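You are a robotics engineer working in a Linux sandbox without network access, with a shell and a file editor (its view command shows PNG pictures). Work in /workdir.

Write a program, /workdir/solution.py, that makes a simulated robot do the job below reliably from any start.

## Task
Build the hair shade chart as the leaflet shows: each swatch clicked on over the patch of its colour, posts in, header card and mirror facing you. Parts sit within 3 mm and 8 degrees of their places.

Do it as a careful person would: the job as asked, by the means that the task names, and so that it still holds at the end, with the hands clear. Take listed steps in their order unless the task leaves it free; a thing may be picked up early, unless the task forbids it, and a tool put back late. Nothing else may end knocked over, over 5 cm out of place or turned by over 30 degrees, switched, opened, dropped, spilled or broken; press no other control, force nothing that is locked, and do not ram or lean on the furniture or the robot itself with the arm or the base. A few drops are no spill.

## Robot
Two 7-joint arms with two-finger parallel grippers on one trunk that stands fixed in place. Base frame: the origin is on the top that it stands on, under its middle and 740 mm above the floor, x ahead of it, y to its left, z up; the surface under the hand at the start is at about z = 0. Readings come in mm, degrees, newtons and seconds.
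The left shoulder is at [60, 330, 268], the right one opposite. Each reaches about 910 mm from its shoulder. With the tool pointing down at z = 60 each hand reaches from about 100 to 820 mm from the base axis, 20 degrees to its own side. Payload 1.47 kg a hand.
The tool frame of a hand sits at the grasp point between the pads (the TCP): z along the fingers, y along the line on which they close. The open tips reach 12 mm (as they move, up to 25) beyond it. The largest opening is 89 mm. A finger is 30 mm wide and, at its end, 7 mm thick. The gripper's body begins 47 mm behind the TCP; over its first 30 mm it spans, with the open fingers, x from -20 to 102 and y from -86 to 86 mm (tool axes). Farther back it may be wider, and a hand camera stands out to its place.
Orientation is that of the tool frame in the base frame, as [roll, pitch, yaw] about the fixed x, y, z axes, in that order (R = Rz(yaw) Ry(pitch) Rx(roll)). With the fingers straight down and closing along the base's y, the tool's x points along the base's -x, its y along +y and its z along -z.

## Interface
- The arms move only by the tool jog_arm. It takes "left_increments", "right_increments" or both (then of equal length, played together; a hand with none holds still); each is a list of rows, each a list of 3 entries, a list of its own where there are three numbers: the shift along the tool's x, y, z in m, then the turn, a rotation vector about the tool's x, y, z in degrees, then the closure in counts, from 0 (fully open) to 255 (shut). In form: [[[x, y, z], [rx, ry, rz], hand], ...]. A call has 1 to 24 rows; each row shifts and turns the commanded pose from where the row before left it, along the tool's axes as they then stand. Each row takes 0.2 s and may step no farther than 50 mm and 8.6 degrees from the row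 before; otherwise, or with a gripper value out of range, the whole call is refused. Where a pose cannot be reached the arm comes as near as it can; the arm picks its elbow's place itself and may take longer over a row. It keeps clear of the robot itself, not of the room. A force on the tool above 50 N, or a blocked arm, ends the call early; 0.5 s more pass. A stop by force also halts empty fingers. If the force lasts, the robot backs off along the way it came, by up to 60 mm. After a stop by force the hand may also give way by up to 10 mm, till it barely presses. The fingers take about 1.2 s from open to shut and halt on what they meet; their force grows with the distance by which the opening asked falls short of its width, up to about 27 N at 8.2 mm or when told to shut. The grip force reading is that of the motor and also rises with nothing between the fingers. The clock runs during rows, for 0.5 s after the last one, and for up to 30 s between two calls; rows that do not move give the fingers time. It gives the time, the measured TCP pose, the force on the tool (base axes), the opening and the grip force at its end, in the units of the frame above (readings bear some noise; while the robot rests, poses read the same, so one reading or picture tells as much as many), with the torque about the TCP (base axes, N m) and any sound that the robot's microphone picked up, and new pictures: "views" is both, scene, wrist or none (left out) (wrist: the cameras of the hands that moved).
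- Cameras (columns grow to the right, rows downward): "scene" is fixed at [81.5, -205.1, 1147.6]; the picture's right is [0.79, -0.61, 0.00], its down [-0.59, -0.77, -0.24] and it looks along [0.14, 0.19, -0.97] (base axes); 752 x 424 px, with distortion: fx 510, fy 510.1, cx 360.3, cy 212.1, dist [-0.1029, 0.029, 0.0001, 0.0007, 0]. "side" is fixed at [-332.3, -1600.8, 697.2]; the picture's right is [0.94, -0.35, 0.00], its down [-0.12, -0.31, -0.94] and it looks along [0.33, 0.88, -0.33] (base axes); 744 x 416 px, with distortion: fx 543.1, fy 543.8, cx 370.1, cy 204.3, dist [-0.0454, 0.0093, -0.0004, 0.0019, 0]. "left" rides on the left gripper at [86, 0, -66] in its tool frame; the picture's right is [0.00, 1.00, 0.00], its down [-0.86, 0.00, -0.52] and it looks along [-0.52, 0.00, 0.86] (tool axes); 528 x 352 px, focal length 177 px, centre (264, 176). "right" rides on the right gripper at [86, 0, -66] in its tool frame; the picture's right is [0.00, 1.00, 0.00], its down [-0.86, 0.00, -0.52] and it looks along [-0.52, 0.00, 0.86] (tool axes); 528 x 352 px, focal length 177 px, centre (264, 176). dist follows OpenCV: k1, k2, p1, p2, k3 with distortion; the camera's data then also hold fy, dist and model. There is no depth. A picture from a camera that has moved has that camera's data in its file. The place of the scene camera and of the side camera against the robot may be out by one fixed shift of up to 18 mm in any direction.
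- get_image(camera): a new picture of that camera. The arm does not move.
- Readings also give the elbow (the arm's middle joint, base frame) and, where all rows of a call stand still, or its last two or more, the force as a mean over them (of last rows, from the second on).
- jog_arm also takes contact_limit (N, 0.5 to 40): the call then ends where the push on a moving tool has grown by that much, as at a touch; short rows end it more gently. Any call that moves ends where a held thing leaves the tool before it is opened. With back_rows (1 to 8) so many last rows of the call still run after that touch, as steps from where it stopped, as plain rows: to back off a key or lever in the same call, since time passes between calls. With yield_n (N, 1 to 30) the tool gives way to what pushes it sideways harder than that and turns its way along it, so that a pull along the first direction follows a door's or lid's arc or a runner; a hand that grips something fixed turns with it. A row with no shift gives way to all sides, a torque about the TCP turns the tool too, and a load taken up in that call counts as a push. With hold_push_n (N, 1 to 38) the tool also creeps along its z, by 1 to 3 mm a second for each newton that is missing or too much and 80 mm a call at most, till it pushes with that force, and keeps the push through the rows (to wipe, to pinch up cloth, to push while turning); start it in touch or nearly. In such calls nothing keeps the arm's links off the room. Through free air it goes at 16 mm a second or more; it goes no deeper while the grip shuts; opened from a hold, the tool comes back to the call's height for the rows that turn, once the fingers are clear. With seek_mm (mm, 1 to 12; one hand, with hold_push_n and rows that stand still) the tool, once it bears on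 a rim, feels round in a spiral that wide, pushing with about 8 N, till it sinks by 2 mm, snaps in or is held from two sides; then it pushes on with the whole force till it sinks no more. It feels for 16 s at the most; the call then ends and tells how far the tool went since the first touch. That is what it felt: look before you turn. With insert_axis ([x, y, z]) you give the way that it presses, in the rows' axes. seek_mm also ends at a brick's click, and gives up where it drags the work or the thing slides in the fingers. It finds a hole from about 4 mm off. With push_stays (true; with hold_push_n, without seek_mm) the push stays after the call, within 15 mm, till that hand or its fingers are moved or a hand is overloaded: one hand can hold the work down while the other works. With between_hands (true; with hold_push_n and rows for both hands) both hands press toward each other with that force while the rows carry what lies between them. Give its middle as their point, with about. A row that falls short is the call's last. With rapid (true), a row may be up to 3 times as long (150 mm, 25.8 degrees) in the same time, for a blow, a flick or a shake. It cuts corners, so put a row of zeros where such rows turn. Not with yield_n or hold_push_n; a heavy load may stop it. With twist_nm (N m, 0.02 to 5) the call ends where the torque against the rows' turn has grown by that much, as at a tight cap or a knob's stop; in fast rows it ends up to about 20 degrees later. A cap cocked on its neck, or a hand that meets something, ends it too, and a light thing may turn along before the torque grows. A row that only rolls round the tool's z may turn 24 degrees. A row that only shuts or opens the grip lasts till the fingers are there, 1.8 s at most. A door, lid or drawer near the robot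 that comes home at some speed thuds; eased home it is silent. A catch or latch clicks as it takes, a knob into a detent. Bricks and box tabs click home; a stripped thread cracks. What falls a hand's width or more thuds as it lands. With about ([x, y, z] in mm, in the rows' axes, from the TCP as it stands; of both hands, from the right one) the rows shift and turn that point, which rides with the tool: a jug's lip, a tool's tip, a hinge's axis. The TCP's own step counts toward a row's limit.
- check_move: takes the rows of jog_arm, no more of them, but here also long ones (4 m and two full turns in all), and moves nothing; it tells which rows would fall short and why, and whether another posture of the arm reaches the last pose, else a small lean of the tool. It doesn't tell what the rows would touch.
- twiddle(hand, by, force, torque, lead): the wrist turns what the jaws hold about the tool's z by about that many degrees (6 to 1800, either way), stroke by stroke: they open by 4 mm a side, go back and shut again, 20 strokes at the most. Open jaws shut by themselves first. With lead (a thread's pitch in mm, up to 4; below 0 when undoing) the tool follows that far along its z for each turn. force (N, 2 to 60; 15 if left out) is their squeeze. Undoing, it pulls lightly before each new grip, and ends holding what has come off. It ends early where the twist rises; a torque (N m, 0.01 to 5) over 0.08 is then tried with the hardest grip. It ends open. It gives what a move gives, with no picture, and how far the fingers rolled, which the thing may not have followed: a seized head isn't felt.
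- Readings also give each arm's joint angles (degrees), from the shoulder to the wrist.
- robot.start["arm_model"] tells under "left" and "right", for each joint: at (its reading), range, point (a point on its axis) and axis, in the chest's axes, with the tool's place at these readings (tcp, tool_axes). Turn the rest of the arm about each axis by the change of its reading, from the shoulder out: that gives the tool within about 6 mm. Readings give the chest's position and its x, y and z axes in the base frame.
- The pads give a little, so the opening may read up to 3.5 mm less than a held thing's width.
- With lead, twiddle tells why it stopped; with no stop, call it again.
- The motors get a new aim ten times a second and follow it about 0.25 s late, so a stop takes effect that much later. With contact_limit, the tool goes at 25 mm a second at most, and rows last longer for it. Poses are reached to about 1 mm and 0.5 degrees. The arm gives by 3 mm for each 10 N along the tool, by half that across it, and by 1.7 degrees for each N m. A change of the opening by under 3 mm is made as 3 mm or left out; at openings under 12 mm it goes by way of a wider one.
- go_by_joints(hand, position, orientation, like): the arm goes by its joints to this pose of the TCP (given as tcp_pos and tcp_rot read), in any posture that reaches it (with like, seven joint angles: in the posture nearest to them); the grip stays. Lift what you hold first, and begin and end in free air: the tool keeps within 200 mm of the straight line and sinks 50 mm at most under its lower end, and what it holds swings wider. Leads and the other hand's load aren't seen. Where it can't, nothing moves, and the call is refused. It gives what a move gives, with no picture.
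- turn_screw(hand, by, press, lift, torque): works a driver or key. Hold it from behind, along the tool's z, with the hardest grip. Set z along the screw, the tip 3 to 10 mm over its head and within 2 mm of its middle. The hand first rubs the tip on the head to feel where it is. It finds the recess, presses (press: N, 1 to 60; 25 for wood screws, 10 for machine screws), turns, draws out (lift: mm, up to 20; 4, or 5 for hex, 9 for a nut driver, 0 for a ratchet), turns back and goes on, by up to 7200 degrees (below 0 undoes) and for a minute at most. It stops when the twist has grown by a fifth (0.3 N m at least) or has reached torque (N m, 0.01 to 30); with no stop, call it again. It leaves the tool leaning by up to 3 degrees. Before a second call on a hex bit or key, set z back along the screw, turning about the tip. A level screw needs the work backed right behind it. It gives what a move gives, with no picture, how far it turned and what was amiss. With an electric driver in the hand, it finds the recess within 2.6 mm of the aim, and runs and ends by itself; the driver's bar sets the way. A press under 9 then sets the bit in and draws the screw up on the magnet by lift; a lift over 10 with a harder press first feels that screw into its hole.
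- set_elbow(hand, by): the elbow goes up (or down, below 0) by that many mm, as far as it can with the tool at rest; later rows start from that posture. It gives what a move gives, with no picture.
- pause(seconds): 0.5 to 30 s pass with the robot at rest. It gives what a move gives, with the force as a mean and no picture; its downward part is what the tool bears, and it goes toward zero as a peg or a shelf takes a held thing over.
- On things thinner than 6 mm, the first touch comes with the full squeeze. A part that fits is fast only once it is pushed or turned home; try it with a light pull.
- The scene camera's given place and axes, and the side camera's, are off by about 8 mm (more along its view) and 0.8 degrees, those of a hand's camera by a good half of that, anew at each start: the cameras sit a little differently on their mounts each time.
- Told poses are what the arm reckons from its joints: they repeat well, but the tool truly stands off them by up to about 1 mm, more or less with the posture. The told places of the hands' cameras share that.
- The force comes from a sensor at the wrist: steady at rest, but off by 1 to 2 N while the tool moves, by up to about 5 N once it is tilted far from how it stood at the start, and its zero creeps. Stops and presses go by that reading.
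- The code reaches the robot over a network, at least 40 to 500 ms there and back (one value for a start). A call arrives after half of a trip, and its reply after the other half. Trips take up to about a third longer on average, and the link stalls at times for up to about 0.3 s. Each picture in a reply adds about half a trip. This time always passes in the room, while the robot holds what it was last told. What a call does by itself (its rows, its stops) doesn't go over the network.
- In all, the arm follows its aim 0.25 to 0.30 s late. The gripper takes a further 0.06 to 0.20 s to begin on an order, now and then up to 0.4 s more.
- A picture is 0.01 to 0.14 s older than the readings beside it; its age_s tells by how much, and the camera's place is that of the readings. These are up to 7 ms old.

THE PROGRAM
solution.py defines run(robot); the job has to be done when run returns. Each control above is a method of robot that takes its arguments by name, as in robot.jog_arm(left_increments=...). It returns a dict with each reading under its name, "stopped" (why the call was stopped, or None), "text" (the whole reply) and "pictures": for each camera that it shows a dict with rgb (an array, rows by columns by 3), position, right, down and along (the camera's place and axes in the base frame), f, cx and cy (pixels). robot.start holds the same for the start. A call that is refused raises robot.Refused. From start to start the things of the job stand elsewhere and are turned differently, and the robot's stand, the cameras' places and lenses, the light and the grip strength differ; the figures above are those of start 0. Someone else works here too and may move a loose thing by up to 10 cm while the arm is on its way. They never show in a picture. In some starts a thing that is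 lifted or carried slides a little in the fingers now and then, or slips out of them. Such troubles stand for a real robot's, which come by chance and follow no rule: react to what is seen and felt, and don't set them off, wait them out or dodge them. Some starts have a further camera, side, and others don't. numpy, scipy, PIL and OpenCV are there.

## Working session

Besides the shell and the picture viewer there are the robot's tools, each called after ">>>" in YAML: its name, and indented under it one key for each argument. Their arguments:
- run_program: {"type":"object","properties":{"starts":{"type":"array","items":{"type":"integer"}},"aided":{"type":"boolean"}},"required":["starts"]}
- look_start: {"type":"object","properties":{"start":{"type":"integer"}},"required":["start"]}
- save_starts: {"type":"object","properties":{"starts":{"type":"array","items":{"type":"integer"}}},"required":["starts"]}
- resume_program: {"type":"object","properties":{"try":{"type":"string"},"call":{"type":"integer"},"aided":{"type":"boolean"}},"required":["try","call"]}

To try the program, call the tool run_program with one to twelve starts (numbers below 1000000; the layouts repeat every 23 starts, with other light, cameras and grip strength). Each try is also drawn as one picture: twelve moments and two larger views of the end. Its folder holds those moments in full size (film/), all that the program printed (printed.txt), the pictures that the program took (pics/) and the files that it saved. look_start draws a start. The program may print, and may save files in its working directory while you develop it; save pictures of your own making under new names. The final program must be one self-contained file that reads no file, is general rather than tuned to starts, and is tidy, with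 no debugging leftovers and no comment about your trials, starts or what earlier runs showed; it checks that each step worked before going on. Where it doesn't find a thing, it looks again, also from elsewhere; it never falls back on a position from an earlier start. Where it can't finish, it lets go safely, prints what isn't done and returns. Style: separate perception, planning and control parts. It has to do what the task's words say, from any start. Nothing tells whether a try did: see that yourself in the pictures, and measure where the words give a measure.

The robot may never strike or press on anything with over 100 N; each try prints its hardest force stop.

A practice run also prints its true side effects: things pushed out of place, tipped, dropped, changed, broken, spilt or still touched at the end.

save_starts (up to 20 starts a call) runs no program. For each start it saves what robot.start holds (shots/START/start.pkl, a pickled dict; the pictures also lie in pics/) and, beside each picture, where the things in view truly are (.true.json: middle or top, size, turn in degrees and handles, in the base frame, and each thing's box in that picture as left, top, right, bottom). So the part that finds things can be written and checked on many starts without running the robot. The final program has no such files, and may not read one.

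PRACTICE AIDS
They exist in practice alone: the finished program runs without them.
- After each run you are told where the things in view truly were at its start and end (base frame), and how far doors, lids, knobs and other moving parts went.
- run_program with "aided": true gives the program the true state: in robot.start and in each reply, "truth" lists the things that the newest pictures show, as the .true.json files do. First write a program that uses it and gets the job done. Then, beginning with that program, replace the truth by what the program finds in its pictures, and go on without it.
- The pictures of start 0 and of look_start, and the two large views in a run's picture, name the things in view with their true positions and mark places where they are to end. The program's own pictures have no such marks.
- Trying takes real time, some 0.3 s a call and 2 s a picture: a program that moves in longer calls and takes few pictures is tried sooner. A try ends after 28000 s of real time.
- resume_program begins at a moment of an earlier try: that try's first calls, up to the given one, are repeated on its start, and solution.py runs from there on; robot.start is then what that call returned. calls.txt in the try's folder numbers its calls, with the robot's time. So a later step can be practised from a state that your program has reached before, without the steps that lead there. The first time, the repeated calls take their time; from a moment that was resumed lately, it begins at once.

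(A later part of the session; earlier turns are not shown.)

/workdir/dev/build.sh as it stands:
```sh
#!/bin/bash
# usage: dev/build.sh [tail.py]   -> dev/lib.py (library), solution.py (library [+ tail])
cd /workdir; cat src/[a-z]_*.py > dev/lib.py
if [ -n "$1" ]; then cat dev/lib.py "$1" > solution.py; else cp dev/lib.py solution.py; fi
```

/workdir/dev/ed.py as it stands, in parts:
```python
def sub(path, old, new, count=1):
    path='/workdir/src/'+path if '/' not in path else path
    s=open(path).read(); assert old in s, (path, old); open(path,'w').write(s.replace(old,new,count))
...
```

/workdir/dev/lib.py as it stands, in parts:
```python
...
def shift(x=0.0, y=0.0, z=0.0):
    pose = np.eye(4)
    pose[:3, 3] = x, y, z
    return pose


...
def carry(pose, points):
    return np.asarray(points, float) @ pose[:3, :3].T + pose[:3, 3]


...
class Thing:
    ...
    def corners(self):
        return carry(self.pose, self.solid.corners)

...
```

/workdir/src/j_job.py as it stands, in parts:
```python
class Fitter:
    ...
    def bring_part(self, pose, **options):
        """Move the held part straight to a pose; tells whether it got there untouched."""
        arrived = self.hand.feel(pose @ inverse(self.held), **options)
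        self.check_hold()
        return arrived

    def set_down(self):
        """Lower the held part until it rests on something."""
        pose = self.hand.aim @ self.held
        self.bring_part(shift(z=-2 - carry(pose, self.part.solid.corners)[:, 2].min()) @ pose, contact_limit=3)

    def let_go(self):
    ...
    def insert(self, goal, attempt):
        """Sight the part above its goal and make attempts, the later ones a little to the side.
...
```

```bash
cd /workdir && sed -n 58,225p runs/039_start140/log.txt | cut -c1-330
```

```text
  #45 103s jo r [399.4 184.  177.1] F [-0.1 -0.2 -0.4] T [0.05, 0.02, -0.01] w 41.6    
  #46 107s go l [146.7 567.7 629.9] F [ 0.2 -0.3  0.2] T [0.03, 0.03, 0.01] w 88.8    
  #47 110s go l [-159.5  456.   630.6] F [0.7 0.  0.5] T [-0.01, 0.07, 0.04] w 88.8    
  #48 112s go r [314.7 -31.  394.9] F [0.  0.2 0.1] T [-0.03, 0.01, 0.0] w 41.6    
  #49 114s go r [ 22.8  61.6 395.1] F [0.3 0.  0. ] T [0.01, 0.06, 0.01] w 41.6    
  #50 116s go r [ 12.1 195.6 147.1] F [ 0.   0.  -0.2] T [0.01, 0.01, 0.0] w 41.6    
  #51 picture 19 right [ 99.5 222.6 216. ]
     fit [-3.9  0.7  0.   0.   0.   7.8] 0.94
  #52 118s jo r [ 11.9 190.9 147. ] F [0.  0.3 0.1] T [-0.04, 0.0, 0.0] w 41.6    
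  #53 124s jo r [ 12.3 191.1  28.5] F [0.  0.  0.3] T [-0.01, 0.0, 0.0] w 41.6 {'contact_limit': 5.0}   
  #54 picture 20 scene
   sameness 1.0
  #55 126s jo r [ 12.2 191.1  28.7] F [ 0.1 -0.1  0.3] T [0.01, 0.0, 0.0] w 0.0    
TROUBLE the fingers did not close on the swatch for patch 1
TROUBLE the swatch for patch 1 slipped out
TROUBLE the swatch for patch 1 slipped out
  #56 128s jo r [ 12.2 191.1  28.6] F [0.  0.1 0.3] T [-0.01, -0.01, 0.01] w 34.0    
  #57 129s jo r [ 12.1 190.4 147.6] F [-0.1 -0.7 -0.1] T [0.08, -0.01, 0.01] w 34.0    
SEARCH ['swatch for patch 1']
  #58 131s jo r [ 12.2 190.5 147.7] F [ 0.   0.2 -0.2] T [-0.02, 0.0, 0.0] w 88.4    
  #59 137s go r [  3.1 152.4 270.8] F [ 0.1 -0.3 -0.1] T [0.06, 0.02, -0.01] w 88.4    
  #60 139s go r [ 62.4 152.7 211.1] F [ 0.  -0.3 -0.2] T [0.05, 0.02, -0.01] w 88.4    
  #61 picture 21 right [118.5  57.3 240.7]
  #62 145s go r [ 91.7 100.6 270.7] F [ 0.  -0.5 -0.3] T [0.09, 0.02, -0.02] w 88.4    
  #63 149s go r [ 400.3 -133.   395.2] F [-0.2  0.  -0.1] T [0.0, -0.01, 0.0] w 88.4    
  #64 151s go r [  53.  -190.7  479.1] F [ 0.2  0.7 -0.1] T [-0.09, 0.03, -0.01] w 88.4    
  #65 154s go r [-62.5 201.7 267.2] F [0.  0.3 0.3] T [-0.03, 0.01, -0.01] w 88.4    
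  #66 picture 22 right [-172.2  200.9  296.5]
  #67 163s go r [ 174.1 -199.4  391.6] F [0.2 0.6 0.7] T [0.01, 0.04, -0.04] w 88.4    
  #68 165s go r [ 279.  -203.4  630.5] F [-0.2 -0.3  0.4] T [0.02, 0.01, 0.01] w 88.4    
  #69 169s go l [233.3 410.5 468.2] F [ 0.2 -0.4  0.1] T [0.05, 0.04, 0.01] w 88.8    
  #70 172s go l [ 35.1 203.9 284.6] F [ 0.6 -0.1  0.2] T [0.02, 0.1, -0.01] w 88.8    
  #71 picture 23 left [ 76.7 275.2 336.5]
   board offset [-0.2 -1.4 -0.1  0.  -0.   0.1]
   board offset [-1.3 -0.8 -0.1 -0.  -0.   0.1]
   board offset [ 0.2  1.  -0.1 -0.  -0.   0.1]
STRAY swatch for patch 1 [-56.6 244.4   0. ] h130.7 t0.0 [0.0, 0.0, 1.0] 0.86 
PLAN swatch for patch 1 [-56.6 244.4   0. ] h130.7 t0.0 right grip 26 lean 0 0  cost 4.4 = g0.0 p2.9 q0.0 -> [470.1 223.1  18. ] h-135.0 t0.0
  #72 182s jo r [ 279.3 -203.   629.6] F [ 0.  -0.3  0.5] T [0.02, 0.04, 0.02] w 40.9    
TROUBLE there is no clear way for the right arm
SEARCH ['swatch for patch 1']
  #73 215s go l [-37.8 204.2 210. ] F [ 0.2 -0.3  0.6] T [0.0, 0.05, 0.02] w 88.8    
  #74 picture 24 left [-38.1 109.9 230.7]
  #75 219s go l [-39.9 261.9 285.1] F [ 0.2 -0.1  0. ] T [0.01, 0.04, 0.0] w 88.8    
  #76 picture 25 left [-111.2  303.9  336.7]
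  #77 222s go l [-125.7  194.2  401.3] F [ 0.2 -0.2  0. ] T [0.02, 0.04, 0.0] w 88.8    
  #78 226s go l [-35.3 260.6 285.2] F [0.2 0.  0.4] T [-0.01, 0.03, 0.01] w 88.8    
  #79 picture 26 left [ 46.6 261.  337. ]
   board offset [-0.1  0.9 -0.  -0.  -0.  -0.1]
   board offset [-0.5  2.1  0.  -0.  -0.   0.1]
   board offset [0. 0. 0. 0. 0. 0.]
STRAY swatch for patch 1 [-56.5 245.3   0. ] h130.7 t0.0 [0.0, 0.0, 1.0] 0.7 
PLAN swatch for patch 1 [-56.5 245.3   0. ] h130.7 t0.0 right grip 26 lean 14 14  cost 5.9 = g1.6 p2.9 q0.0 -> [470.1 223.1  18. ] h-135.0 t0.0
  #80 239s go l [243.3 339.2 468.4] F [-0.2 -0.7  0.1] T [0.1, -0.02, 0.03] w 88.8    
  #81 242s go l [110.  542.2 552.8] F [ 0.  -0.5  0.4] T [0.05, 0.01, 0.0] w 88.8    
  #82 244s go l [-159.1  456.3  630.3] F [0.6 0.1 0.5] T [-0.03, 0.06, 0.03] w 88.8    
  #83 246s go r [214.6 -90.6 182. ] F [0.1 0.2 0. ] T [0.0, 0.02, 0.0] w 40.9    
  #84 248s go r [-59.6 243.3 146.1] F [-0.1 -0.1  0.3] T [0.01, 0.01, -0.01] w 40.9    
  #85 picture 27 right [-139.3  173.3  188.1]
     fit [-1.3  1.4  0.   0.   0.   0.1] 0.86
  #86 250s jo r [-60.2 241.7 146.4] F [ 0.3 -0.1 -0.3] T [0.03, 0.05, 0.01] w 40.9    
  #87 255s jo r [-60.  241.1  31.1] F [-0.1 -0.4  0.2] T [0.06, 0.0, 0.01] w 40.9 {'contact_limit': 5.0}   
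  #88 picture 28 scene
   sameness 1.0
  #89 258s jo r [-60.  241.1  31. ] F [0.1 0.1 0. ] T [-0.01, 0.01, -0.01] w 26.1    
  #90 260s jo r [-58.9 240.4  82.3] F [-0.5 -0.3 -0.5] T [-0.02, 0.03, 0.0] w 26.1    
  #91 263s go l [-128.9  508.4  689.9] F [0.5 0.5 0.4] T [-0.03, 0.07, 0.05] w 88.8    
REFUSED it found no way there; nothing moved [283.  458.6 684.4] (array([-121.3,  -26.3,   -0.4,   65.8,  -15. ,  112.7,   18.7]), array([-27.8, -26.1,  -0.8,  65.6,  -1. , 112.9,   0.8]), array([53.8, 38.3, 27.4, 22.8, 25.6, 33.9, 43.7]))
  #92 266s go l [ 90.5 586.  686.1] F [ 0.1 -0.5  0.3] T [0.06, 0.01, 0.0] w 88.8    
REFUSED it found no way there; nothing moved [283.  458.6 684.4] (array([-71.8, -26.3,  -1.3,  65.7,  -9.4, 113. ,  10.8]), array([-27.8, -26.1,  -0.8,  65.6,  -1. , 112.9,   0.8]), array([22.4, 23.5, 26.2, 30.3, 34.2, 38.4, 43.6]))
  #93 268s go l [201.9 545.  684.9] F [ 0.1 -0.5  0.3] T [0.05, 0.01, 0.0] w 88.8    
REFUSED it found no way there; nothing moved [283.  458.6 684.4] (array([-48.1, -25.8,  -1.5,  65.1,  -6.1, 113.5,   6.2]), array([-27.8, -26.1,  -0.8,  65.6,  -1. , 112.9,   0.8]), array([32.7, 34.2, 35.6, 37.2, 39.1, 41.3, 43.6]))
  #94 272s jo l [282.9 457.7 684.6] F [-0.3 -0.4  0.1] T [0.05, -0.04, 0.0] w 88.8    
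REFUSED it found no way there; nothing moved [119.7  76.5 690. ] (array([-37.5, -26.1,   2.5,  65.3,   3.6, 113.3,  -2.6]), array([ 62.3, -26.1,   0. ,  65.6,  14.6, 112.7, -18.7]), array([ 36.8,  48.9,  64.6,  82. ,  99.4, 115.4, 113.7]))
REFUSED it found no way there; nothing moved [297.1 226.9 686.4] (array([-37.5, -26.1,   2.5,  65.3,   3.6, 113.3,  -2.6]), array([ 12.4, -26.1,   1.2,  65.5,   9.1, 113. , -10.7]), array([36.8, 42.2, 48.9, 56.4, 64.6, 73.2, 82. ]))
REFUSED it found no way there; nothing moved [119.7  76.5 690. ] (array([-37.5, -26.1,   2.5,  65.3,   3.6, 113.3,  -2.6]), array([ 62.3, -26.1,   0. ,  65.6,  14.6, 112.7, -18.7]), array([ 36.8,  48.9,  64.6,  82. ,  99.4, 115.4, 113.7]))
REFUSED it found no way there; nothing moved [297.1 226.9 686.4] (array([-37.5, -26.1,   2.5,  65.3,   3.6, 113.3,  -2.6]), array([ 12.4, -26.1,   1.2,  65.5,   9.1, 113. , -10.7]), array([36.8, 42.2, 48.9, 56.4, 64.6, 73.2, 82. ]))
REFUSED it found no way there; nothing moved [119.7  76.5 690. ] (array([-37.5, -26.1,   2.5,  65.3,   3.6, 113.3,  -2.6]), array([ 62.3, -26.1,   0. ,  65.6,  14.6, 112.7, -18.7]), array([ 36.8,  48.9,  64.6,  82. ,  99.4, 115.4, 113.7]))
  #95 279s jo l [287.7 206.5 686.5] F [ 0.1 -0.3 -0.2] T [0.03, -0.01, 0.01] w 88.8    
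  #96 284s jo l [119.3  76.1 689.5] F [ 0.7  0.1 -0.2] T [-0.01, 0.09, -0.05] w 88.8    
REFUSED it found no way there; nothing moved [ 59.7  76.5 630. ] (array([-49.2, -35.4,  11. ,  58.4,  85.9, 151.4, -51.4]), array([ 90., -40.,   0.,  90.,   0., 100.,   0.]), array([  2.4,  22.4,  49.9,  83.7, 104. ,  98.5,  80.3]))
REFUSED it found no way there; nothing moved [ 70.3 115.2 669.9] (array([-49.2, -35.4,  11. ,  58.4,  85.9, 151.4, -51.4]), array([ 20.4, -37.7,   5.5,  74.2,  43. , 125.7, -25.7]), array([ 2.4, 10.4, 22.4, 37.8, 49.9, 65.5, 83.7]))
REFUSED it found no way there; nothing moved [ 59.7  76.5 630. ] (array([-49.2, -35.4,  11. ,  58.4,  85.9, 151.4, -51.4]), array([ 90., -40.,   0.,  90.,   0., 100.,   0.]), array([  2.4,  22.4,  49.9,  83.7, 104. ,  98.5,  80.3]))
REFUSED it found no way there; nothing moved [ 70.3 115.2 669.9] (array([-49.2, -35.4,  11. ,  58.4,  85.9, 151.4, -51.4]), array([ 20.4, -37.7,   5.5,  74.2,  43. , 125.7, -25.7]), array([ 2.4, 10.4, 22.4, 37.8, 49.9, 65.5, 83.7]))
REFUSED it found no way there; nothing moved [ 59.7  76.5 630. ] (array([-49.2, -35.4,  11. ,  58.4,  85.9, 151.4, -51.4]), array([ 90., -40.,   0.,  90.,   0., 100.,   0.]), array([  2.4,  22.4,  49.9,  83.7, 104. ,  98.5,  80.3]))
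  #97 295s jo l [ 90.5  85.2 690.5] F [0.3 0.1 0.1] T [0.0, 0.03, -0.01] w 88.8    
  #98 300s jo l [ 90.5  85.2 690.5] F [0.5 0.1 0. ] T [-0.01, 0.05, -0.03] w 88.8    
  #99 306s jo l [ 90.4  87.  688.4] F [ 0.5  0.2 -0.1] T [-0.03, 0.05, -0.03] w 88.8    
  #100 312s jo l [ 90.4  87.  688.4] F [ 0.6  0.2 -0.1] T [-0.03, 0.06, -0.04] w 88.8    
  #101 318s jo l [ 90.4  87.  688.4] F [ 0.5  0.1 -0.2] T [-0.01, 0.06, -0.03] w 88.8    
  #102 320s jo l [ 90.4  87.  688.4] F [ 0.5  0.1 -0.3] T [-0.02, 0.06, -0.04] w 88.8    
  #103 321s jo l [119.3  76.1 690.4] F [ 0.  -0.2  0.2] T [0.02, -0.02, -0.02] w 88.8    
TROUBLE the left arm cannot get to where it should
  #104 323s jo r [-59.1 240.7 101.7] F [-0.5 -0.3 -0.4] T [0.01, 0.02, 0.0] w 26.1    
  #105 329s go l [211.3 268.7 556.9] F [0.7 0.3 0. ] T [-0.03, 0.08, -0.02] w 88.8    
  #106 331s go l [272.8 545.1 567.8] F [ 0.  -0.4 -0.3] T [0.04, -0.03, 0.02] w 88.8    
  #107 333s go l [-160.1  456.6  630.6] F [0.9 0.  0.4] T [-0.02, 0.1, 0.06] w 88.8    
  #108 334s go r [-59.7 242.4  84.2] F [-1.3 -3.   1.6] T [-0.01, 0.03, -0.04] w 26.1    
  #109 336s jo r [-59.9 242.4  77.6] F [ 0.9 -0.4 -2. ] T [-0.05, 0.08, -0.03] w 26.1 {'contact_limit': 3}  row 1: the force on the tool changed by as much as was asked; the comm 
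  #110 338s jo r [-59.1 243.4  78.5] F [0.  0.  0.1] T [0.0, 0.01, 0.01] w 34.3    
  #111 339s jo r [-59.2 242.5 147.5] F [ 0.1  0.  -0.1] T [0.02, 0.01, 0.0] w 34.3    
SEARCH ['swatch for patch 1']
  #112 341s jo r [-59.5 242.6 147.2] F [-0.1  0.   0.2] T [0.01, 0.0, -0.01] w 88.8    
  #113 351s go r [-87.3 233.3 210.6] F [-0.3 -0.1 -0.2] T [0.03, -0.01, -0.02] w 88.8    
  #114 picture 29 right [-181.5  177.4  239.6]
  #115 377s go r [132.4 -99.  408.3] F [-0.1  0.4  0. ] T [-0.04, 0.0, 0.0] w 88.8    
  #116 379s go r [ 401.3 -133.5  395.6] F [ 0.2  0.2 -0.3] T [-0.01, 0.03, 0.0] w 88.8    
  #117 382s go l [-66.4 309.3 210.1] F [ 0.4  0.1 -0.1] T [-0.01, 0.04, -0.02] w 88.8    
  #118 picture 30 left [-114.2  392.4  230.3]
  #119 386s go l [221.  492.9 401.7] F [ 0.5 -0.1 -0.1] T [0.03, 0.05, 0.0] w 88.8    
REFUSED it found no way there; nothing moved [ 45.2 212.7 267.5] (array([-44.3, -45. ,  -0.4, 124.9,  -0.6, 100.2,   1.2]), array([ 66.5, -63.9,   0. , 154.4,  13.4, 106.9,  38.5]), array([105.9, 126.5, 121.9,  87.6,  56.2,  29.7,  12.5]))
  #120 389s go l [214.8 269.6 332.7] F [0.8 0.  0. ] T [0.02, 0.11, 0.0] w 88.8    
REFUSED it found no way there; nothing moved [ 45.2 212.7 267.5] (array([ 11.7, -54.6,  -0.2, 139.8,   6.3, 103.6,  20.4]), array([ 66.5, -63.9,   0. , 154.4,  13.4, 106.9,  38.5]), array([86.4, 70.5, 55.4, 41.5, 29.3, 19.4, 12.5]))
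  #121 391s go l [134.7 212.2 299.3] F [0.7 0.3 0.2] T [-0.02, 0.08, 0.03] w 88.8    
REFUSED it found no way there; nothing moved [ 45.2 212.7 267.5] (array([ 37.5, -59.3,   0.9, 147.1,  10.4, 105.5,  28.3]), array([ 66.5, -63.9,   0. , 154.4,  13.4, 106.9,  38.5]), array([41.5, 35.2, 29.4, 24.1, 19.5, 15.5, 12.5]))
  #122 396s jo l [ 50.9 210.5 269.5] F [0.8 0.3 0.3] T [-0.03, 0.09, 0.05] w 88.8    {'left hand out of reach, approached as far as the arm can': "row 19 (row 19: the arm would meet the robot's body; short by 5.0 mm and 1.0 degrees)"}
  #123 398s jo l [135.3 213.4 299.8] F [0.7 0.2 0. ] T [-0.01, 0.09, 0.02] w 88.8    
TROUBLE the left arm cannot get to where it should
REFUSED it found no way there; nothing moved [-36.2 259.7 285. ] (array([ 56.9, -60.9, -10.1, 147.4,   3.9, 103.6,  42.2]), array([139.7, -78.4,   0. , 155.4,   1.8, 102.3, 110.2]), array([39.8, 31.3, 25.6, 23.1, 19.5, 14.7, 13.6]))
  #124 400s go l [ 34.8 205.7 294.3] F [ 0.6 -0.3 -0.2] T [0.06, 0.08, 0.01] w 88.8    
REFUSED it found no way there; nothing moved [-36.2 259.7 285. ] (array([ 97.7, -69.6,  -4.5, 151.3,   3.1, 103.1,  75.8]), array([139.7, -78.4,   0. , 155.4,   1.8, 102.3, 110.2]), array([23. , 21.7, 19.4, 16.6, 14.6, 13.6, 13.6]))
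  #125 402s go l [ -7.  227.2 289.6] F [ 0.5 -0.2 -0.1] T [0.05, 0.06, 0.01] w 88.8    
REFUSED it found no way there; nothing moved [-36.2 259.7 285. ] (array([122.4, -73.9,  -3.6, 153.3,   1.2, 102.6,  96. ]), array([139.7, -78.4,   0. , 155.4,   1.8, 102.3, 110.2]), array([16.6, 15.5, 14.6, 14. , 13.6, 13.5, 13.6]))
  #126 407s jo l [-36.3 259.4 285.5] F [ 0.6 -0.5  0.1] T [0.09, 0.07, 0.01] w 88.8    
  #127 picture 31 left [ 34.7 218.5 337.3]
   board offset [-1.1 -1.7 -0.2 -0.1 -0.   0.1]
   board offset [-0.1  0.3  0.  -0.  -0.  -0.1]
   board offset [0. 0. 0. 0. 0. 0.]
STRAY swatch for patch 1 [-58.4 245.6   0. ] h131.3 t0.0 [0.0, 0.0, 1.0] 0.75 
  #128 416s go l [-100.3  228.1  237.6] F [ 0.5 -0.2  0.1] T [0.03, 0.06, 0.03] w 88.8    
  #129 418s go l [-39.6 228.8 177.7] F [ 0.3 -0.2  0.3] T [0.04, 0.04, 0.02] w 88.8    
  #130 picture 32 left [-40.2 134.6 198.3]
  #131 420s go l [-73.2 261.7 177.3] F [ 0.3 -0.6  0. ] T [0.1, 0.03, 0.03] w 88.8    
  #132 picture 33 left [-168.6  262.6  198. ]
  #133 422s go l [-68.8 245.  177.6] F [ 0.1 -0.4  0. ] T [0.07, 0.02, 0.02] w 88.8    
  #134 picture 34 left [-151.6  198.5  198.1]
   board offset [-0.   0.9  0.  -0.   0.  -0.1]
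   board offset [-1.1  2.6  0.2 -0.  -0.   0.1]
   board offset [-1.3  2.   0.  -0.  -0.1  0.1]
STRAY swatch for patch 1 [-58.3 245.8   0. ] h130.6 t0.0 [0.0, 0.0, 1.0] 0.68 
PLAN swatch for patch 1 [-58.3 245.8   0. ] h130.6 t0.0 right grip 26 lean 0 0  cost 10.4 = g0.0 p2.9 q0.0 -> [470.1 223.1  18. ] h-135.0 t0.0
  #135 436s jo r [ 400.8 -133.1  395.6] F [ 0.1  0.1 -0.3] T [0.0, 0.03, 0.0] w 40.9    
  #136 444s go l [-68.7 244.7 377.4] F [ 0.3 -0.5 -0.3] T [0.1, 0.02, 0.03] w 88.8    
  #137 448s go l [251.9 336.  385.1] F [0.8 0.1 0.1] T [0.01, 0.1, 0.02] w 88.8    
  #138 451s go l [111.4 535.  392.1] F [ 0.5 -0.1 -0.2] T [0.04, 0.06, 0.0] w 88.8    
  #139 453s go l [-139.2  444.4  401.5] F [ 0.8 -0.2 -0.2] T [0.05, 0.11, 0.01] w 88.8    
  #140 455s go l [-159.7  457.   630.7] F [ 1.3 -0.1  0.3] T [0.02, 0.14, 0.06] w 88.8    
  #141 457s go r [ 94.9 -29.1 460.6] F [0.1 0.2 0. ] T [-0.02, 0.03, -0.01] w 40.9    
  #142 459s go r [-88.  194.4 207.4] F [ 0.1 -0.1 -0.1] T [0.03, 0.01, 0.0] w 40.9    
  #143 461s go r [-58.1 246.3 147.1] F [ 0.1  0.3 -0.5] T [-0.03, 0.02, 0.0] w 40.9    
  #144 picture 35 right [-126.2  186.5  215.7]
     fit [-0.9  1.1  0.   0.   0.  -0.3] 0.9
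  #145 463s jo r [-57.7 245.4 147.6] F [-0.1 -0.1 -0.1] T [0.01, -0.02, 0.0] w 40.9    
  #146 468s jo r [-58.8 244.3  28.5] F [ 0.1 -0.1  0.1] T [0.02, 0.02, 0.01] w 40.9 {'contact_limit': 5.0}   
  #147 picture 36 scene
   sameness 1.0
  #148 471s jo r [-58.7 244.4  28.8] F [0.  0.  0.1] T [0.03, 0.01, 0.01] w 26.1    
  #149 472s jo r [-59.1 245.5  82.6] F [-0.7 -0.8  0.4] T [0.08, 0.04, 0.02] w 26.1    
  #150 482s go r [ 202.8 -161.9  234.5] F [-0.1  0.6  0.1] T [-0.04, 0.02, -0.01] w 26.1    
  #151 484s go r [ 279.7 -202.8  630.5] F [ 0.1 -0.4  0.2] T [0.05, 0.04, 0.02] w 26.1    
  #152 487s go r [469.3  34.9 464.7] F [ 0.2 -0.3 -0.1] T [0.05, 0.04, 0.01] w 26.1    
  #153 489s go r [469.8 222.4  98. ] F [ 0.3  0.2 -0.4] T [-0.01, 0.04, 0.01] w 26.1    
  #154 picture 37 right [535.2 157.4 166.7]
   board offset [-0.9 -1.6 -0.3  0.1 -0.1  0.1]
   in hand 1 [-0.5 -0.1 -0.  -0.  -0.   0.1] 0.48 
  #155 491s jo r [470.1 222.1  98.6] F [ 0.   0.1 -0.2] T [0.0, -0.01, 0.0] w 26.1    
  #156 494s go l [123.7 575.1 630.6] F [ 0.4 -0.7  0.1] T [0.09, 0.04, 0.03] w 88.8    
  #157 496s go l [415.8 578.8 471.9] F [ 0.4 -0.1 -0.7] T [0.01, 0.04, -0.01] w 88.8    
```

```bash
cd /workdir && cat dev/ed.py && python3 - <<'EOF'
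import sys; sys.path.insert(0,'dev')
from ed import *
sub('src/j_job.py', '''        """Lower the held part until it rests on something."""
        pose = self.hand.aim @ self.held
        self.bring_part(shift(z=-2 - carry(pose, self.part.solid.corners)[:, 2].min()) @ pose, contact_limit=3)
''', '''        """Lower the held part until it rests on something; a touch high above the table has to be felt twice."""
        pose = self.hand.aim @ self.held
        goal = shift(z=-2 - carry(pose, self.part.solid.corners)[:, 2].min()) @ pose
        self.bring_part(goal, contact_limit=3)
        if self.part.corners[:, 2].min() > 5:
            self.bring_part(goal, contact_limit=3)
''')
EOF
sed -n 15,25p dev/tail_slip.py; dev/build.sh dev/tail_log.py; cat > dev/verdict.py <<'EOF'
import sys,glob,os
for d in sorted(glob.glob(sys.argv[1])): print(d, os.listdir(d)); break
EOF
python3 dev/verdict.py 'runs/039_*'
```

```text
def sub(path, old, new, count=1):
    path='/workdir/src/'+path if '/' not in path else path
    s=open(path).read(); assert old in s, (path, old); open(path,'w').write(s.replace(old,new,count))
def between(path, first, last, new):
    """replace from the text first up to (not including) the text last"""
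    path='/workdir/src/'+path if '/' not in path else path
    s=open(path).read(); i=s.index(first); j=len(s) if last is None else s.index(last,i+1); open(path,'w').write(s[:i]+new+s[j:])
    first, last = transfer.pick.postures[-1], transfer.place.postures[-1]
    self.rig.bring(transfer.arm, *transfer.place.postures[::-2])
    share = min(1, chance.uniform(0.05, 1.25))
    between = first + share * (last - first)
    if share < 1 and self.planner.clearance(hand.arm, between[None], hand.arm.opening, hand.arm.load)[0] > 25:
        self.rig.travel(hand.arm, between)
    way = unit(np.diff(hand.arm.tool(np.array([first, last]))[:, :2, 3], axis=0)[0])
    hand.closure = int(np.interp(self.grip.release + 6, hand.WIDTHS, hand.COUNTS))
    stride = chance.choice((5, 12, 20)) if share < 1 else 1
    q, ok = hand.arm.solve(np.array([shift(*way * stride * k) @ hand.aim for k in (1, 2, 3)]), np.tile(hand.arm.posture, (3, 1)))
    if not ok.all() or self.planner.clearance(hand.arm, q, hand.arm.opening + 14, hand.arm.load).min() < 10: stride = 1
runs/039_start140 ['log.txt', 'film', 'calls.txt', 'solution.py', 'pictures.pkl', 'printed.txt', 'pics', 'worlds.pkl', 'film.png']
```

>>> run_program:
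  starts: [157,158,159,160,161,162,163,164,165,166,167,168]

```text
start 157: the program ran to its end; ended at 4021 s after 1737 calls; force stops 0; side effects: none; picture: runs/040_start157/film.png
truly, at the start (base frame, mm): grooved post middle [196.0, -427.0, 52.0], turned -42.0 degrees; grooved post middle [503.0, -158.0, 52.0], turned 0.0 degrees; header card middle [465.0, 310.0, 47.0], turned -90.0 degrees; small mirror middle [354.0, -494.0, 47.0], turned -90.0 degrees; black hair swatch middle [63.0, -176.0, 9.0], turned -115.0 degrees; brown hair swatch middle [630.0, 249.0, 9.0], turned 178.0 degrees; gold hair swatch middle [286.0, -223.0, 9.0], turned -31.0 degrees; silver hair swatch middle [335.0, 210.0, 9.0], turned 2.0 degrees; purple hair swatch middle [579.0, -384.0, 9.0], turned -16.0 degrees; red hair swatch middle [391.0, 366.0, 9.0], turned -142.0 degrees; orange hair swatch middle [134.0, 120.0, 9.0], turned -67.0 degrees; pink hair swatch middle [365.0, -294.0, 9.0], turned 38.0 degrees; leaflet middle [648.0, -51.0, 133.0], turned -91.0 degrees; sealed tint gloves carton middle [680.0, -550.0, 45.0], turned -82.0 degrees
truly, at the end (base frame, mm): grooved post middle [196.0, -427.0, 52.0], turned -42.0 degrees; grooved post middle [524.0, -20.0, 12.0], turned -13.0 degrees; header card middle [465.0, 310.0, 47.0], turned -90.0 degrees; small mirror middle [316.0, -123.0, 53.0], turned -90.0 degrees; black hair swatch middle [350.0, 90.0, 27.0], turned -90.0 degrees; brown hair swatch middle [350.0, 36.0, 27.0], turned -90.0 degrees; gold hair swatch middle [351.0, -18.0, 27.0], turned -90.0 degrees; silver hair swatch middle [350.0, -72.0, 27.0], turned -90.0 degrees; purple hair swatch middle [258.0, 90.0, 27.0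], turned -90.0 degrees; red hair swatch middle [258.0, 36.0, 27.0], turned -90.0 degrees; orange hair swatch middle [259.0, -18.0, 27.0], turned -90.0 degrees; pink hair swatch middle [258.0, -72.0, 27.0], turned -90.0 degrees; leaflet middle [648.0, -51.0, 133.0], turned -91.0 degrees
Trouble: the post could not be fitted.
Trouble: no hand can bring the post to its place.
Trouble: the post could not be fitted.
Trouble: the post could not be fitted.
Trouble: the post could not be fitted.
Trouble: the post could not be fitted.
Trouble: the post could not be fitted.
Trouble: the post could not be fitted.
Not fitted: post, post, header card.

start 158: the program ran to its end; ended at 796 s after 383 calls; force stops 0; side effects: none; picture: runs/040_start158/film.png
truly, at the start (base frame, mm): grooved post middle [529.0, -381.0, 52.0], turned 113.0 degrees; grooved post middle [301.0, -221.0, 52.0], turned -161.0 degrees; header card middle [365.0, 310.0, 47.0], turned -90.0 degrees; small mirror middle [205.0, -181.0, 47.0], turned 67.0 degrees; black hair swatch middle [312.0, -288.0, 9.0], turned 82.0 degrees; brown hair swatch middle [531.0, 248.0, 9.0], turned 141.0 degrees; gold hair swatch middle [434.0, -471.0, 9.0], turned -4.0 degrees; silver hair swatch middle [240.0, 351.0, 9.0], turned -53.0 degrees; purple hair swatch middle [47.0, -91.0, 9.0], turned -4.0 degrees; red hair swatch middle [59.0, 165.0, 9.0], turned -71.0 degrees; orange hair swatch middle [436.0, 196.0, 9.0], turned -145.0 degrees; pink hair swatch middle [77.0, -218.0, 9.0], turned 171.0 degrees; leaflet middle [517.0, -91.0, 133.0], turned -102.0 degrees; sealed tint gloves carton middle [580.0, -550.0, 45.0], turned -82.0 degrees
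truly, at the end (base frame, mm): grooved post middle [338.0, -122.0, 58.0], turned -90.0 degrees; grooved post middle [337.0, 102.0, 58.0], turned 90.0 degrees; header card middle [337.0, -10.0, 84.0], turned -90.0 degrees; small mirror middle [216.0, -124.0, 53.0], turned -90.0 degrees; black hair swatch middle [250.0, 90.0, 27.0], turned -90.0 degrees; brown hair swatch middle [250.0, 37.0, 27.0], turned -91.0 degrees; gold hair swatch middle [251.0, -18.0, 27.0], turned -90.0 degrees; silver hair swatch middle [251.0, -72.0, 27.0], turned -90.0 degrees; purple hair swatch middle [158.0, 90.0, 27.0], turned -90.0 degrees; red hair swatch middle [158.0, 36.0, 27.0], turned -90.0 degrees; orange hair swatch middle [159.0, -18.0, 27.0], turned -90.0 degrees; pink hair swatch middle [159.0, -72.0, 27.0], turned -90.0 degrees; leaflet middle [517.0, -91.0, 133.0], turned -102.0 degrees
The chart is built.

start 159: the program ran to its end; ended at 577 s after 331 calls; force stops 0; side effects: none; picture: runs/040_start159/film.png
truly, at the start (base frame, mm): grooved post middle [200.0, -148.0, 52.0], turned 117.0 degrees; grooved post middle [550.0, -313.0, 52.0], turned -77.0 degrees; header card middle [465.0, 410.0, 47.0], turned -90.0 degrees; small mirror middle [474.0, -121.0, 47.0], turned 7.0 degrees; black hair swatch middle [305.0, -343.0, 9.0], turned -46.0 degrees; brown hair swatch middle [356.0, 279.0, 9.0], turned -125.0 degrees; gold hair swatch middle [273.0, -114.0, 9.0], turned 171.0 degrees; silver hair swatch middle [372.0, 471.0, 9.0], turned 68.0 degrees; purple hair swatch middle [356.0, -124.0, 9.0], turned 167.0 degrees; red hair swatch middle [105.0, 210.0, 9.0], turned 6.0 degrees; orange hair swatch middle [325.0, 361.0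, 9.0], turned -65.0 degrees; pink hair swatch middle [193.0, -259.0, 9.0], turned 54.0 degrees; leaflet middle [668.0, 75.0, 133.0], turned -90.0 degrees
truly, at the end (base frame, mm): grooved post middle [437.0, 203.0, 58.0], turned -90.0 degrees; grooved post middle [437.0, -22.0, 58.0], turned 90.0 degrees; header card middle [437.0, 90.0, 84.0], turned -90.0 degrees; small mirror middle [316.0, -23.0, 53.0], turned -90.0 degrees; black hair swatch middle [350.0, 190.0, 27.0], turned -90.0 degrees; brown hair swatch middle [350.0, 136.0, 27.0], turned -90.0 degrees; gold hair swatch middle [350.0, 82.0, 27.0], turned -90.0 degrees; silver hair swatch middle [350.0, 28.0, 27.0], turned -90.0 degrees; purple hair swatch middle [258.0, 190.0, 27.0], turned -90.0 degrees; red hair swatch middle [258.0, 136.0, 27.0], turned -90.0 degrees; orange hair swatch middle [258.0, 82.0, 27.0], turned -90.0 degrees; pink hair swatch middle [258.0, 28.0, 27.0], turned -90.0 degrees; leaflet middle [668.0, 75.0, 133.0], turned -90.0 degrees
The chart is built.

start 160: the program ran to its end; ended at 927 s after 414 calls; force stops 0; side effects: none; picture: runs/040_start160/film.png
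truly, at the start (base frame, mm): grooved post middle [290.0, -192.0, 52.0], turned 18.0 degrees; grooved post middle [411.0, -159.0, 52.0], turned 143.0 degrees; header card middle [415.0, 460.0, 47.0], turned -90.0 degrees; small mirror middle [401.0, -320.0, 47.0], turned -38.0 degrees; black hair swatch middle [115.0, -58.0, 9.0], turned 15.0 degrees; brown hair swatch middle [235.0, 581.0, 9.0], turned 168.0 degrees; gold hair swatch middle [423.0, -78.0, 9.0], turned 161.0 degrees; silver hair swatch middle [229.0, 345.0, 9.0], turned 113.0 degrees; purple hair swatch middle [241.0, -89.0, 9.0], turned -10.0 degrees; red hair swatch middle [334.0, 346.0, 9.0], turned 80.0 degrees; orange hair swatch middle [559.0, 369.0, 9.0], turned 73.0 degrees; pink hair swatch middle [117.0, -187.0, 9.0], turned 67.0 degrees; leaflet middle [591.0, 32.0, 133.0], turned -94.0 degrees
truly, at the end (base frame, mm): grooved post middle [387.0, 28.0, 58.0], turned -90.0 degrees; grooved post middle [387.0, 253.0, 58.0], turned -90.0 degrees; header card middle [387.0, 139.0, 84.0], turned -90.0 degrees; small mirror middle [265.0, 27.0, 53.0], turned -90.0 degrees; black hair swatch middle [300.0, 240.0, 27.0], turned -90.0 degrees; brown hair swatch middle [300.0, 186.0, 27.0], turned -90.0 degrees; gold hair swatch middle [300.0, 132.0, 27.0], turned -90.0 degrees; silver hair swatch middle [300.0, 78.0, 27.0], turned -90.0 degrees; purple hair swatch middle [208.0, 240.0, 27.0], turned -90.0 degrees; red hair swatch middle [208.0, 186.0, 27.0], turned -90.0 degrees; orange hair swatch middle [208.0, 132.0, 27.0], turned -90.0 degrees; pink hair swatch middle [208.0, 78.0, 27.0], turned -90.0 degrees; leaflet middle [591.0, 32.0, 133.0], turned -94.0 degrees
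The chart is built.

start 161: the program ran to its end; ended at 653 s after 335 calls; force stops 0; side effects: none; picture: runs/040_start161/film.png
truly, at the start (base frame, mm): grooved post middle [225.0, -215.0, 52.0], turned -11.0 degrees; grooved post middle [461.0, -350.0, 52.0], turned -124.0 degrees; header card middle [465.0, 310.0, 47.0], turned -90.0 degrees; small mirror middle [589.0, -289.0, 47.0], turned 21.0 degrees; black hair swatch middle [472.0, -456.0, 9.0], turned -130.0 degrees; brown hair swatch middle [329.0, 352.0, 9.0], turned -166.0 degrees; gold hair swatch middle [441.0, -236.0, 9.0], turned 128.0 degrees; silver hair swatch middle [88.0, 68.0, 9.0], turned -16.0 degrees; purple hair swatch middle [266.0, -268.0, 9.0], turned 89.0 degrees; red hair swatch middle [70.0, 209.0, 9.0], turned 39.0 degrees; orange hair swatch middle [377.0, 209.0, 9.0], turned -136.0 degrees; pink hair swatch middle [300.0, -369.0, 9.0], turned 99.0 degrees; leaflet middle [652.0, 20.0, 133.0], turned -93.0 degrees; sealed tint gloves carton middle [680.0, -550.0, 45.0], turned -82.0 degrees
truly, at the end (base frame, mm): grooved post middle [437.0, 102.0, 58.0], turned 90.0 degrees; grooved post middle [438.0, -122.0, 58.0], turned 90.0 degrees; header card middle [437.0, -11.0, 84.0], turned -90.0 degrees; small mirror middle [315.0, -124.0, 53.0], turned -90.0 degrees; black hair swatch middle [350.0, 90.0, 27.0], turned -90.0 degrees; brown hair swatch middle [350.0, 36.0, 27.0], turned -90.0 degrees; gold hair swatch middle [351.0, -18.0, 27.0], turned -90.0 degrees; silver hair swatch middle [351.0, -72.0, 27.0], turned -90.0 degrees; purple hair swatch middle [258.0, 90.0, 27.0], turned -90.0 degrees; red hair swatch middle [258.0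, 36.0, 27.0], turned -91.0 degrees; orange hair swatch middle [259.0, -18.0, 27.0], turned -90.0 degrees; pink hair swatch middle [259.0, -72.0, 27.0], turned -90.0 degrees; leaflet middle [652.0, 20.0, 133.0], turned -93.0 degrees
The chart is built.

start 162: the program ran to its end; ended at 556 s after 350 calls; force stops 0; side effects: none; picture: runs/040_start162/film.png
truly, at the start (base frame, mm): grooved post middle [398.0, -362.0, 52.0], turned -40.0 degrees; grooved post middle [488.0, -67.0, 52.0], turned -31.0 degrees; header card middle [465.0, 310.0, 47.0], turned -90.0 degrees; small mirror middle [278.0, -234.0, 47.0], turned -146.0 degrees; black hair swatch middle [398.0, -237.0, 9.0], turned -144.0 degrees; brown hair swatch middle [151.0, 162.0, 9.0], turned 20.0 degrees; gold hair swatch middle [396.0, -559.0, 9.0], turned 97.0 degrees; silver hair swatch middle [387.0, 208.0, 9.0], turned 53.0 degrees; purple hair swatch middle [142.0, -176.0, 9.0], turned -11.0 degrees; red hair swatch middle [402.0, 365.0, 9.0], turned 22.0 degrees; orange hair swatch middle [138.0, -60.0, 9.0], turned -124.0 degrees; pink hair swatch middle [155.0, -273.0, 9.0], turned -101.0 degrees; leaflet middle [646.0, -109.0, 133.0], turned -89.0 degrees; sealed tint gloves carton middle [680.0, -550.0, 45.0], turned -82.0 degrees
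truly, at the end (base frame, mm): grooved post middle [437.0, -122.0, 58.0], turned 90.0 degrees; grooved post middle [437.0, 102.0, 58.0], turned 90.0 degrees; header card middle [437.0, -11.0, 84.0], turned -90.0 degrees; small mirror middle [316.0, -124.0, 53.0], turned -90.0 degrees; black hair swatch middle [350.0, 90.0, 27.0], turned -90.0 degrees; brown hair swatch middle [351.0, 36.0, 27.0], turned -90.0 degrees; gold hair swatch middle [350.0, -18.0, 27.0], turned -90.0 degrees; silver hair swatch middle [350.0, -72.0, 27.0], turned -90.0 degrees; purple hair swatch middle [258.0, 90.0, 27.0], turned -90.0 degrees; red hair swatch middle [259.0, 36.0, 27.0], turned -91.0 degrees; orange hair swatch middle [258.0, -18.0, 27.0], turned -90.0 degrees; pink hair swatch middle [258.0, -72.0, 27.0], turned -90.0 degrees; leaflet middle [646.0, -109.0, 133.0], turned -89.0 degrees
The chart is built.

start 163: the program ran to its end; ended at 634 s after 337 calls; force stops 0; side effects: none; picture: runs/040_start163/film.png
truly, at the start (base frame, mm): grooved post middle [313.0, -41.0, 52.0], turned 36.0 degrees; grooved post middle [308.0, -223.0, 52.0], turned -92.0 degrees; header card middle [689.0, 315.0, 47.0], turned -135.0 degrees; small mirror middle [91.0, -92.0, 47.0], turned -168.0 degrees; black hair swatch middle [33.0, 203.0, 9.0], turned 116.0 degrees; brown hair swatch middle [575.0, 385.0, 9.0], turned 18.0 degrees; gold hair swatch middle [10.0, -209.0, 9.0], turned -61.0 degrees; silver hair swatch middle [475.0, 445.0, 9.0], turned 13.0 degrees; purple hair swatch middle [245.0, 322.0, 9.0], turned 154.0 degrees; red hair swatch middle [580.0, 480.0, 9.0], turned 65.0 degrees; orange hair swatch middle [380.0, 440.0, 9.0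], turned 63.0 degrees; pink hair swatch middle [214.0, -178.0, 9.0], turned -163.0 degrees; leaflet middle [615.0, -1.0, 133.0], turned -134.0 degrees
truly, at the end (base frame, mm): grooved post middle [523.0, 187.0, 58.0], turned 45.0 degrees; grooved post middle [366.0, 28.0, 58.0], turned 45.0 degrees; header card middle [444.0, 107.0, 84.0], turned -135.0 degrees; small mirror middle [278.0, 113.0, 53.0], turned -135.0 degrees; black hair swatch middle [453.0, 240.0, 27.0], turned -135.0 degrees; brown hair swatch middle [415.0, 202.0, 27.0], turned -135.0 degrees; gold hair swatch middle [377.0, 164.0, 27.0], turned -135.0 degrees; silver hair swatch middle [338.0, 125.0, 27.0], turned -135.0 degrees; purple hair swatch middle [388.0, 305.0, 27.0], turned -135.0 degrees; red hair swatch middle [350.0, 267.0, 27.0], turned -135.0 degrees; orange hair swatch middle [312.0, 229.0, 27.0], turned -135.0 degrees; pink hair swatch middle [273.0, 191.0, 27.0], turned -135.0 degrees; leaflet middle [615.0, -1.0, 133.0], turned -134.0 degrees
The chart is built.

start 164: the program ran to its end; ended at 576 s after 337 calls; force stops 0; side effects: none; picture: runs/040_start164/film.png
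truly, at the start (base frame, mm): grooved post middle [392.0, -246.0, 52.0], turned 14.0 degrees; grooved post middle [345.0, -356.0, 52.0], turned -127.0 degrees; header card middle [415.0, 310.0, 47.0], turned -90.0 degrees; small mirror middle [273.0, -279.0, 47.0], turned 145.0 degrees; black hair swatch middle [92.0, -83.0, 9.0], turned -19.0 degrees; brown hair swatch middle [159.0, 423.0, 9.0], turned -7.0 degrees; gold hair swatch middle [454.0, -192.0, 9.0], turned 158.0 degrees; silver hair swatch middle [474.0, 91.0, 9.0], turned 12.0 degrees; purple hair swatch middle [406.0, -439.0, 9.0], turned 127.0 degrees; red hair swatch middle [170.0, 246.0, 9.0], turned 104.0 degrees; orange hair swatch middle [311.0, 292.0, 9.0], turned -34.0 degrees; pink hair swatch middle [246.0, -410.0, 9.0], turned 110.0 degrees; leaflet middle [615.0, -3.0, 133.0], turned -90.0 degrees
truly, at the end (base frame, mm): grooved post middle [387.0, 103.0, 58.0], turned -90.0 degrees; grooved post middle [388.0, -122.0, 58.0], turned 90.0 degrees; header card middle [387.0, -9.0, 84.0], turned -90.0 degrees; small mirror middle [265.0, -124.0, 53.0], turned -90.0 degrees; black hair swatch middle [300.0, 90.0, 27.0], turned -90.0 degrees; brown hair swatch middle [300.0, 36.0, 27.0], turned -90.0 degrees; gold hair swatch middle [301.0, -18.0, 27.0], turned -90.0 degrees; silver hair swatch middle [301.0, -72.0, 27.0], turned -90.0 degrees; purple hair swatch middle [208.0, 90.0, 27.0], turned -90.0 degrees; red hair swatch middle [208.0, 36.0, 27.0], turned -91.0 degrees; orange hair swatch middle [209.0, -18.0, 27.0], turned -90.0 degrees; pink hair swatch middle [209.0, -72.0, 27.0], turned -91.0 degrees; leaflet middle [615.0, -3.0, 133.0], turned -90.0 degrees
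The chart is built.

start 165: the program ran to its end; ended at 657 s after 386 calls; force stops 0; side effects: none; picture: runs/040_start165/film.png
truly, at the start (base frame, mm): grooved post middle [164.0, -80.0, 52.0], turned -96.0 degrees; grooved post middle [350.0, -339.0, 52.0], turned -164.0 degrees; header card middle [465.0, 410.0, 47.0], turned -90.0 degrees; small mirror middle [541.0, -390.0, 47.0], turned -162.0 degrees; black hair swatch middle [411.0, -69.0, 9.0], turned 84.0 degrees; brown hair swatch middle [259.0, 300.0, 9.0], turned -67.0 degrees; gold hair swatch middle [262.0, -122.0, 9.0], turned -25.0 degrees; silver hair swatch middle [588.0, 337.0, 9.0], turned 127.0 degrees; purple hair swatch middle [349.0, -175.0, 9.0], turned 77.0 degrees; red hair swatch middle [142.0, 230.0, 9.0], turned 125.0 degrees; orange hair swatch middle [189.0, 525.0, 9.0], turned 172.0 degrees; pink hair swatch middle [466.0, -219.0, 9.0], turned -86.0 degrees; leaflet middle [650.0, -15.0, 133.0], turned -94.0 degrees
truly, at the end (base frame, mm): grooved post middle [437.0, 203.0, 58.0], turned 90.0 degrees; grooved post middle [437.0, -22.0, 58.0], turned -90.0 degrees; header card middle [437.0, 89.0, 84.0], turned -90.0 degrees; small mirror middle [316.0, -24.0, 53.0], turned -89.0 degrees; black hair swatch middle [350.0, 190.0, 27.0], turned -90.0 degrees; brown hair swatch middle [350.0, 136.0, 27.0], turned -90.0 degrees; gold hair swatch middle [350.0, 82.0, 27.0], turned -90.0 degrees; silver hair swatch middle [350.0, 28.0, 27.0], turned -90.0 degrees; purple hair swatch middle [258.0, 190.0, 27.0], turned -90.0 degrees; red hair swatch middle [258.0, 136.0, 27.0], turned -90.0 degrees; orange hair swatch middle [258.0, 82.0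, 27.0], turned -90.0 degrees; pink hair swatch middle [258.0, 28.0, 27.0], turned -90.0 degrees; leaflet middle [650.0, -15.0, 133.0], turned -94.0 degrees
The chart is built.

start 166: the program ran to its end; ended at 716 s after 383 calls; force stops 0; side effects: none; picture: runs/040_start166/film.png
truly, at the start (base frame, mm): grooved post middle [222.0, 14.0, 52.0], turned -79.0 degrees; grooved post middle [341.0, -201.0, 52.0], turned -49.0 degrees; header card middle [689.0, 315.0, 47.0], turned -135.0 degrees; small mirror middle [168.0, -206.0, 47.0], turned 87.0 degrees; black hair swatch middle [-62.0, 119.0, 9.0], turned 108.0 degrees; brown hair swatch middle [438.0, 369.0, 9.0], turned -135.0 degrees; gold hair swatch middle [105.0, 207.0, 9.0], turned 21.0 degrees; silver hair swatch middle [588.0, 536.0, 9.0], turned -77.0 degrees; purple hair swatch middle [120.0, -7.0, 9.0], turned 124.0 degrees; red hair swatch middle [603.0, 338.0, 9.0], turned -74.0 degrees; orange hair swatch middle [234.0, 474.0, 9.0], turned 95.0 degrees; pink hair swatch middle [68.0, -137.0, 9.0], turned -134.0 degrees; leaflet middle [536.0, -33.0, 133.0], turned -132.0 degrees
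truly, at the end (base frame, mm): grooved post middle [524.0, 186.0, 58.0], turned 45.0 degrees; grooved post middle [365.0, 27.0, 58.0], turned -135.0 degrees; header card middle [445.0, 107.0, 84.0], turned -135.0 degrees; small mirror middle [278.0, 114.0, 53.0], turned -135.0 degrees; black hair swatch middle [453.0, 240.0, 27.0], turned -135.0 degrees; brown hair swatch middle [415.0, 202.0, 27.0], turned -135.0 degrees; gold hair swatch middle [377.0, 164.0, 27.0], turned -135.0 degrees; silver hair swatch middle [338.0, 125.0, 27.0], turned -135.0 degrees; purple hair swatch middle [388.0, 305.0, 27.0], turned -135.0 degrees; red hair swatch middle [350.0, 267.0, 27.0], turned -135.0 degrees; orange hair swatch middle [312.0, 229.0, 27.0], turned -135.0 degrees; pink hair swatch middle [273.0, 191.0, 27.0], turned -135.0 degrees; leaflet middle [536.0, -33.0, 133.0], turned -132.0 degrees; sealed tint gloves carton middle [233.0, -446.0, 45.0], turned -127.0 degrees
The chart is built.

start 167: the program ran to its end; ended at 775 s after 373 calls; force stops 0; side effects: none; picture: runs/040_start167/film.png
truly, at the start (base frame, mm): grooved post middle [249.0, -193.0, 52.0], turned -80.0 degrees; grooved post middle [194.0, -347.0, 52.0], turned 166.0 degrees; header card middle [465.0, 310.0, 47.0], turned -90.0 degrees; small mirror middle [406.0, -481.0, 47.0], turned -171.0 degrees; black hair swatch middle [260.0, -441.0, 9.0], turned 39.0 degrees; brown hair swatch middle [573.0, 213.0, 9.0], turned 130.0 degrees; gold hair swatch middle [363.0, -384.0, 9.0], turned -23.0 degrees; silver hair swatch middle [165.0, 336.0, 9.0], turned 12.0 degrees; purple hair swatch middle [567.0, -401.0, 9.0], turned 26.0 degrees; red hair swatch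 middle [385.0, 444.0, 9.0], turned 165.0 degrees; orange hair swatch middle [132.0, 167.0, 9.0], turned -98.0 degrees; pink hair swatch middle [381.0, -299.0, 9.0], turned 109.0 degrees; leaflet middle [665.0, -92.0, 133.0], turned -89.0 degrees; sealed tint gloves carton middle [680.0, -550.0, 45.0], turned -82.0 degrees
truly, at the end (base frame, mm): grooved post middle [437.0, 103.0, 58.0], turned 90.0 degrees; grooved post middle [438.0, -121.0, 58.0], turned -90.0 degrees; header card middle [437.0, -10.0, 84.0], turned -90.0 degrees; small mirror middle [316.0, -123.0, 53.0], turned -90.0 degrees; black hair swatch middle [350.0, 90.0, 27.0], turned -90.0 degrees; brown hair swatch middle [350.0, 36.0, 27.0], turned -90.0 degrees; gold hair swatch middle [351.0, -18.0, 27.0], turned -90.0 degrees; silver hair swatch middle [351.0, -72.0, 27.0], turned -90.0 degrees; purple hair swatch middle [258.0, 90.0, 27.0], turned -90.0 degrees; red hair swatch middle [258.0, 36.0, 27.0], turned -90.0 degrees; orange hair swatch middle [259.0, -18.0, 27.0], turned -90.0 degrees; pink hair swatch middle [259.0, -72.0, 27.0], turned -90.0 degrees; leaflet middle [665.0, -92.0, 133.0], turned -89.0 degrees
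The chart is built.

start 168: the program ran to its end; ended at 618 s after 348 calls; force stops 0; side effects: none; picture: runs/040_start168/film.png
truly, at the start (base frame, mm): grooved post middle [263.0, -445.0, 52.0], turned 97.0 degrees; grooved post middle [428.0, -325.0, 52.0], turned 96.0 degrees; header card middle [415.0, 310.0, 47.0], turned -90.0 degrees; small mirror middle [259.0, -348.0, 47.0], turned -160.0 degrees; black hair swatch middle [338.0, -501.0, 9.0], turned -116.0 degrees; brown hair swatch middle [510.0, 238.0, 9.0], turned -104.0 degrees; gold hair swatch middle [518.0, -507.0, 9.0], turned -122.0 degrees; silver hair swatch middle [225.0, 195.0, 9.0], turned -169.0 degrees; purple hair swatch middle [228.0, -235.0, 9.0], turned -92.0 degrees; red hair swatch middle [14.0, 132.0, 9.0], turned 107.0 degrees; orange hair swatch middle [96.0, -80.0, 9.0], turned -51.0 degrees; pink hair swatch middle [603.0, -337.0, 9.0], turned 100.0 degrees; leaflet middle [545.0, -46.0, 133.0], turned -103.0 degrees; sealed tint gloves carton middle [630.0, -550.0, 45.0], turned -82.0 degrees
truly, at the end (base frame, mm): grooved post middle [387.0, -122.0, 58.0], turned -90.0 degrees; grooved post middle [387.0, 103.0, 58.0], turned -90.0 degrees; header card middle [387.0, -10.0, 84.0], turned -90.0 degrees; small mirror middle [266.0, -124.0, 53.0], turned -91.0 degrees; black hair swatch middle [300.0, 90.0, 27.0], turned -90.0 degrees; brown hair swatch middle [300.0, 36.0, 27.0], turned -90.0 degrees; gold hair swatch middle [301.0, -18.0, 27.0], turned -90.0 degrees; silver hair swatch middle [301.0, -72.0, 27.0], turned -89.0 degrees; purple hair swatch middle [208.0, 90.0, 27.0], turned -90.0 degrees; red hair swatch middle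 [208.0, 36.0, 27.0], turned -90.0 degrees; orange hair swatch middle [209.0, -18.0, 27.0], turned -90.0 degrees; pink hair swatch middle [209.0, -72.0, 27.0], turned -90.0 degrees; leaflet middle [545.0, -46.0, 133.0], turned -103.0 degrees
The chart is built.
```

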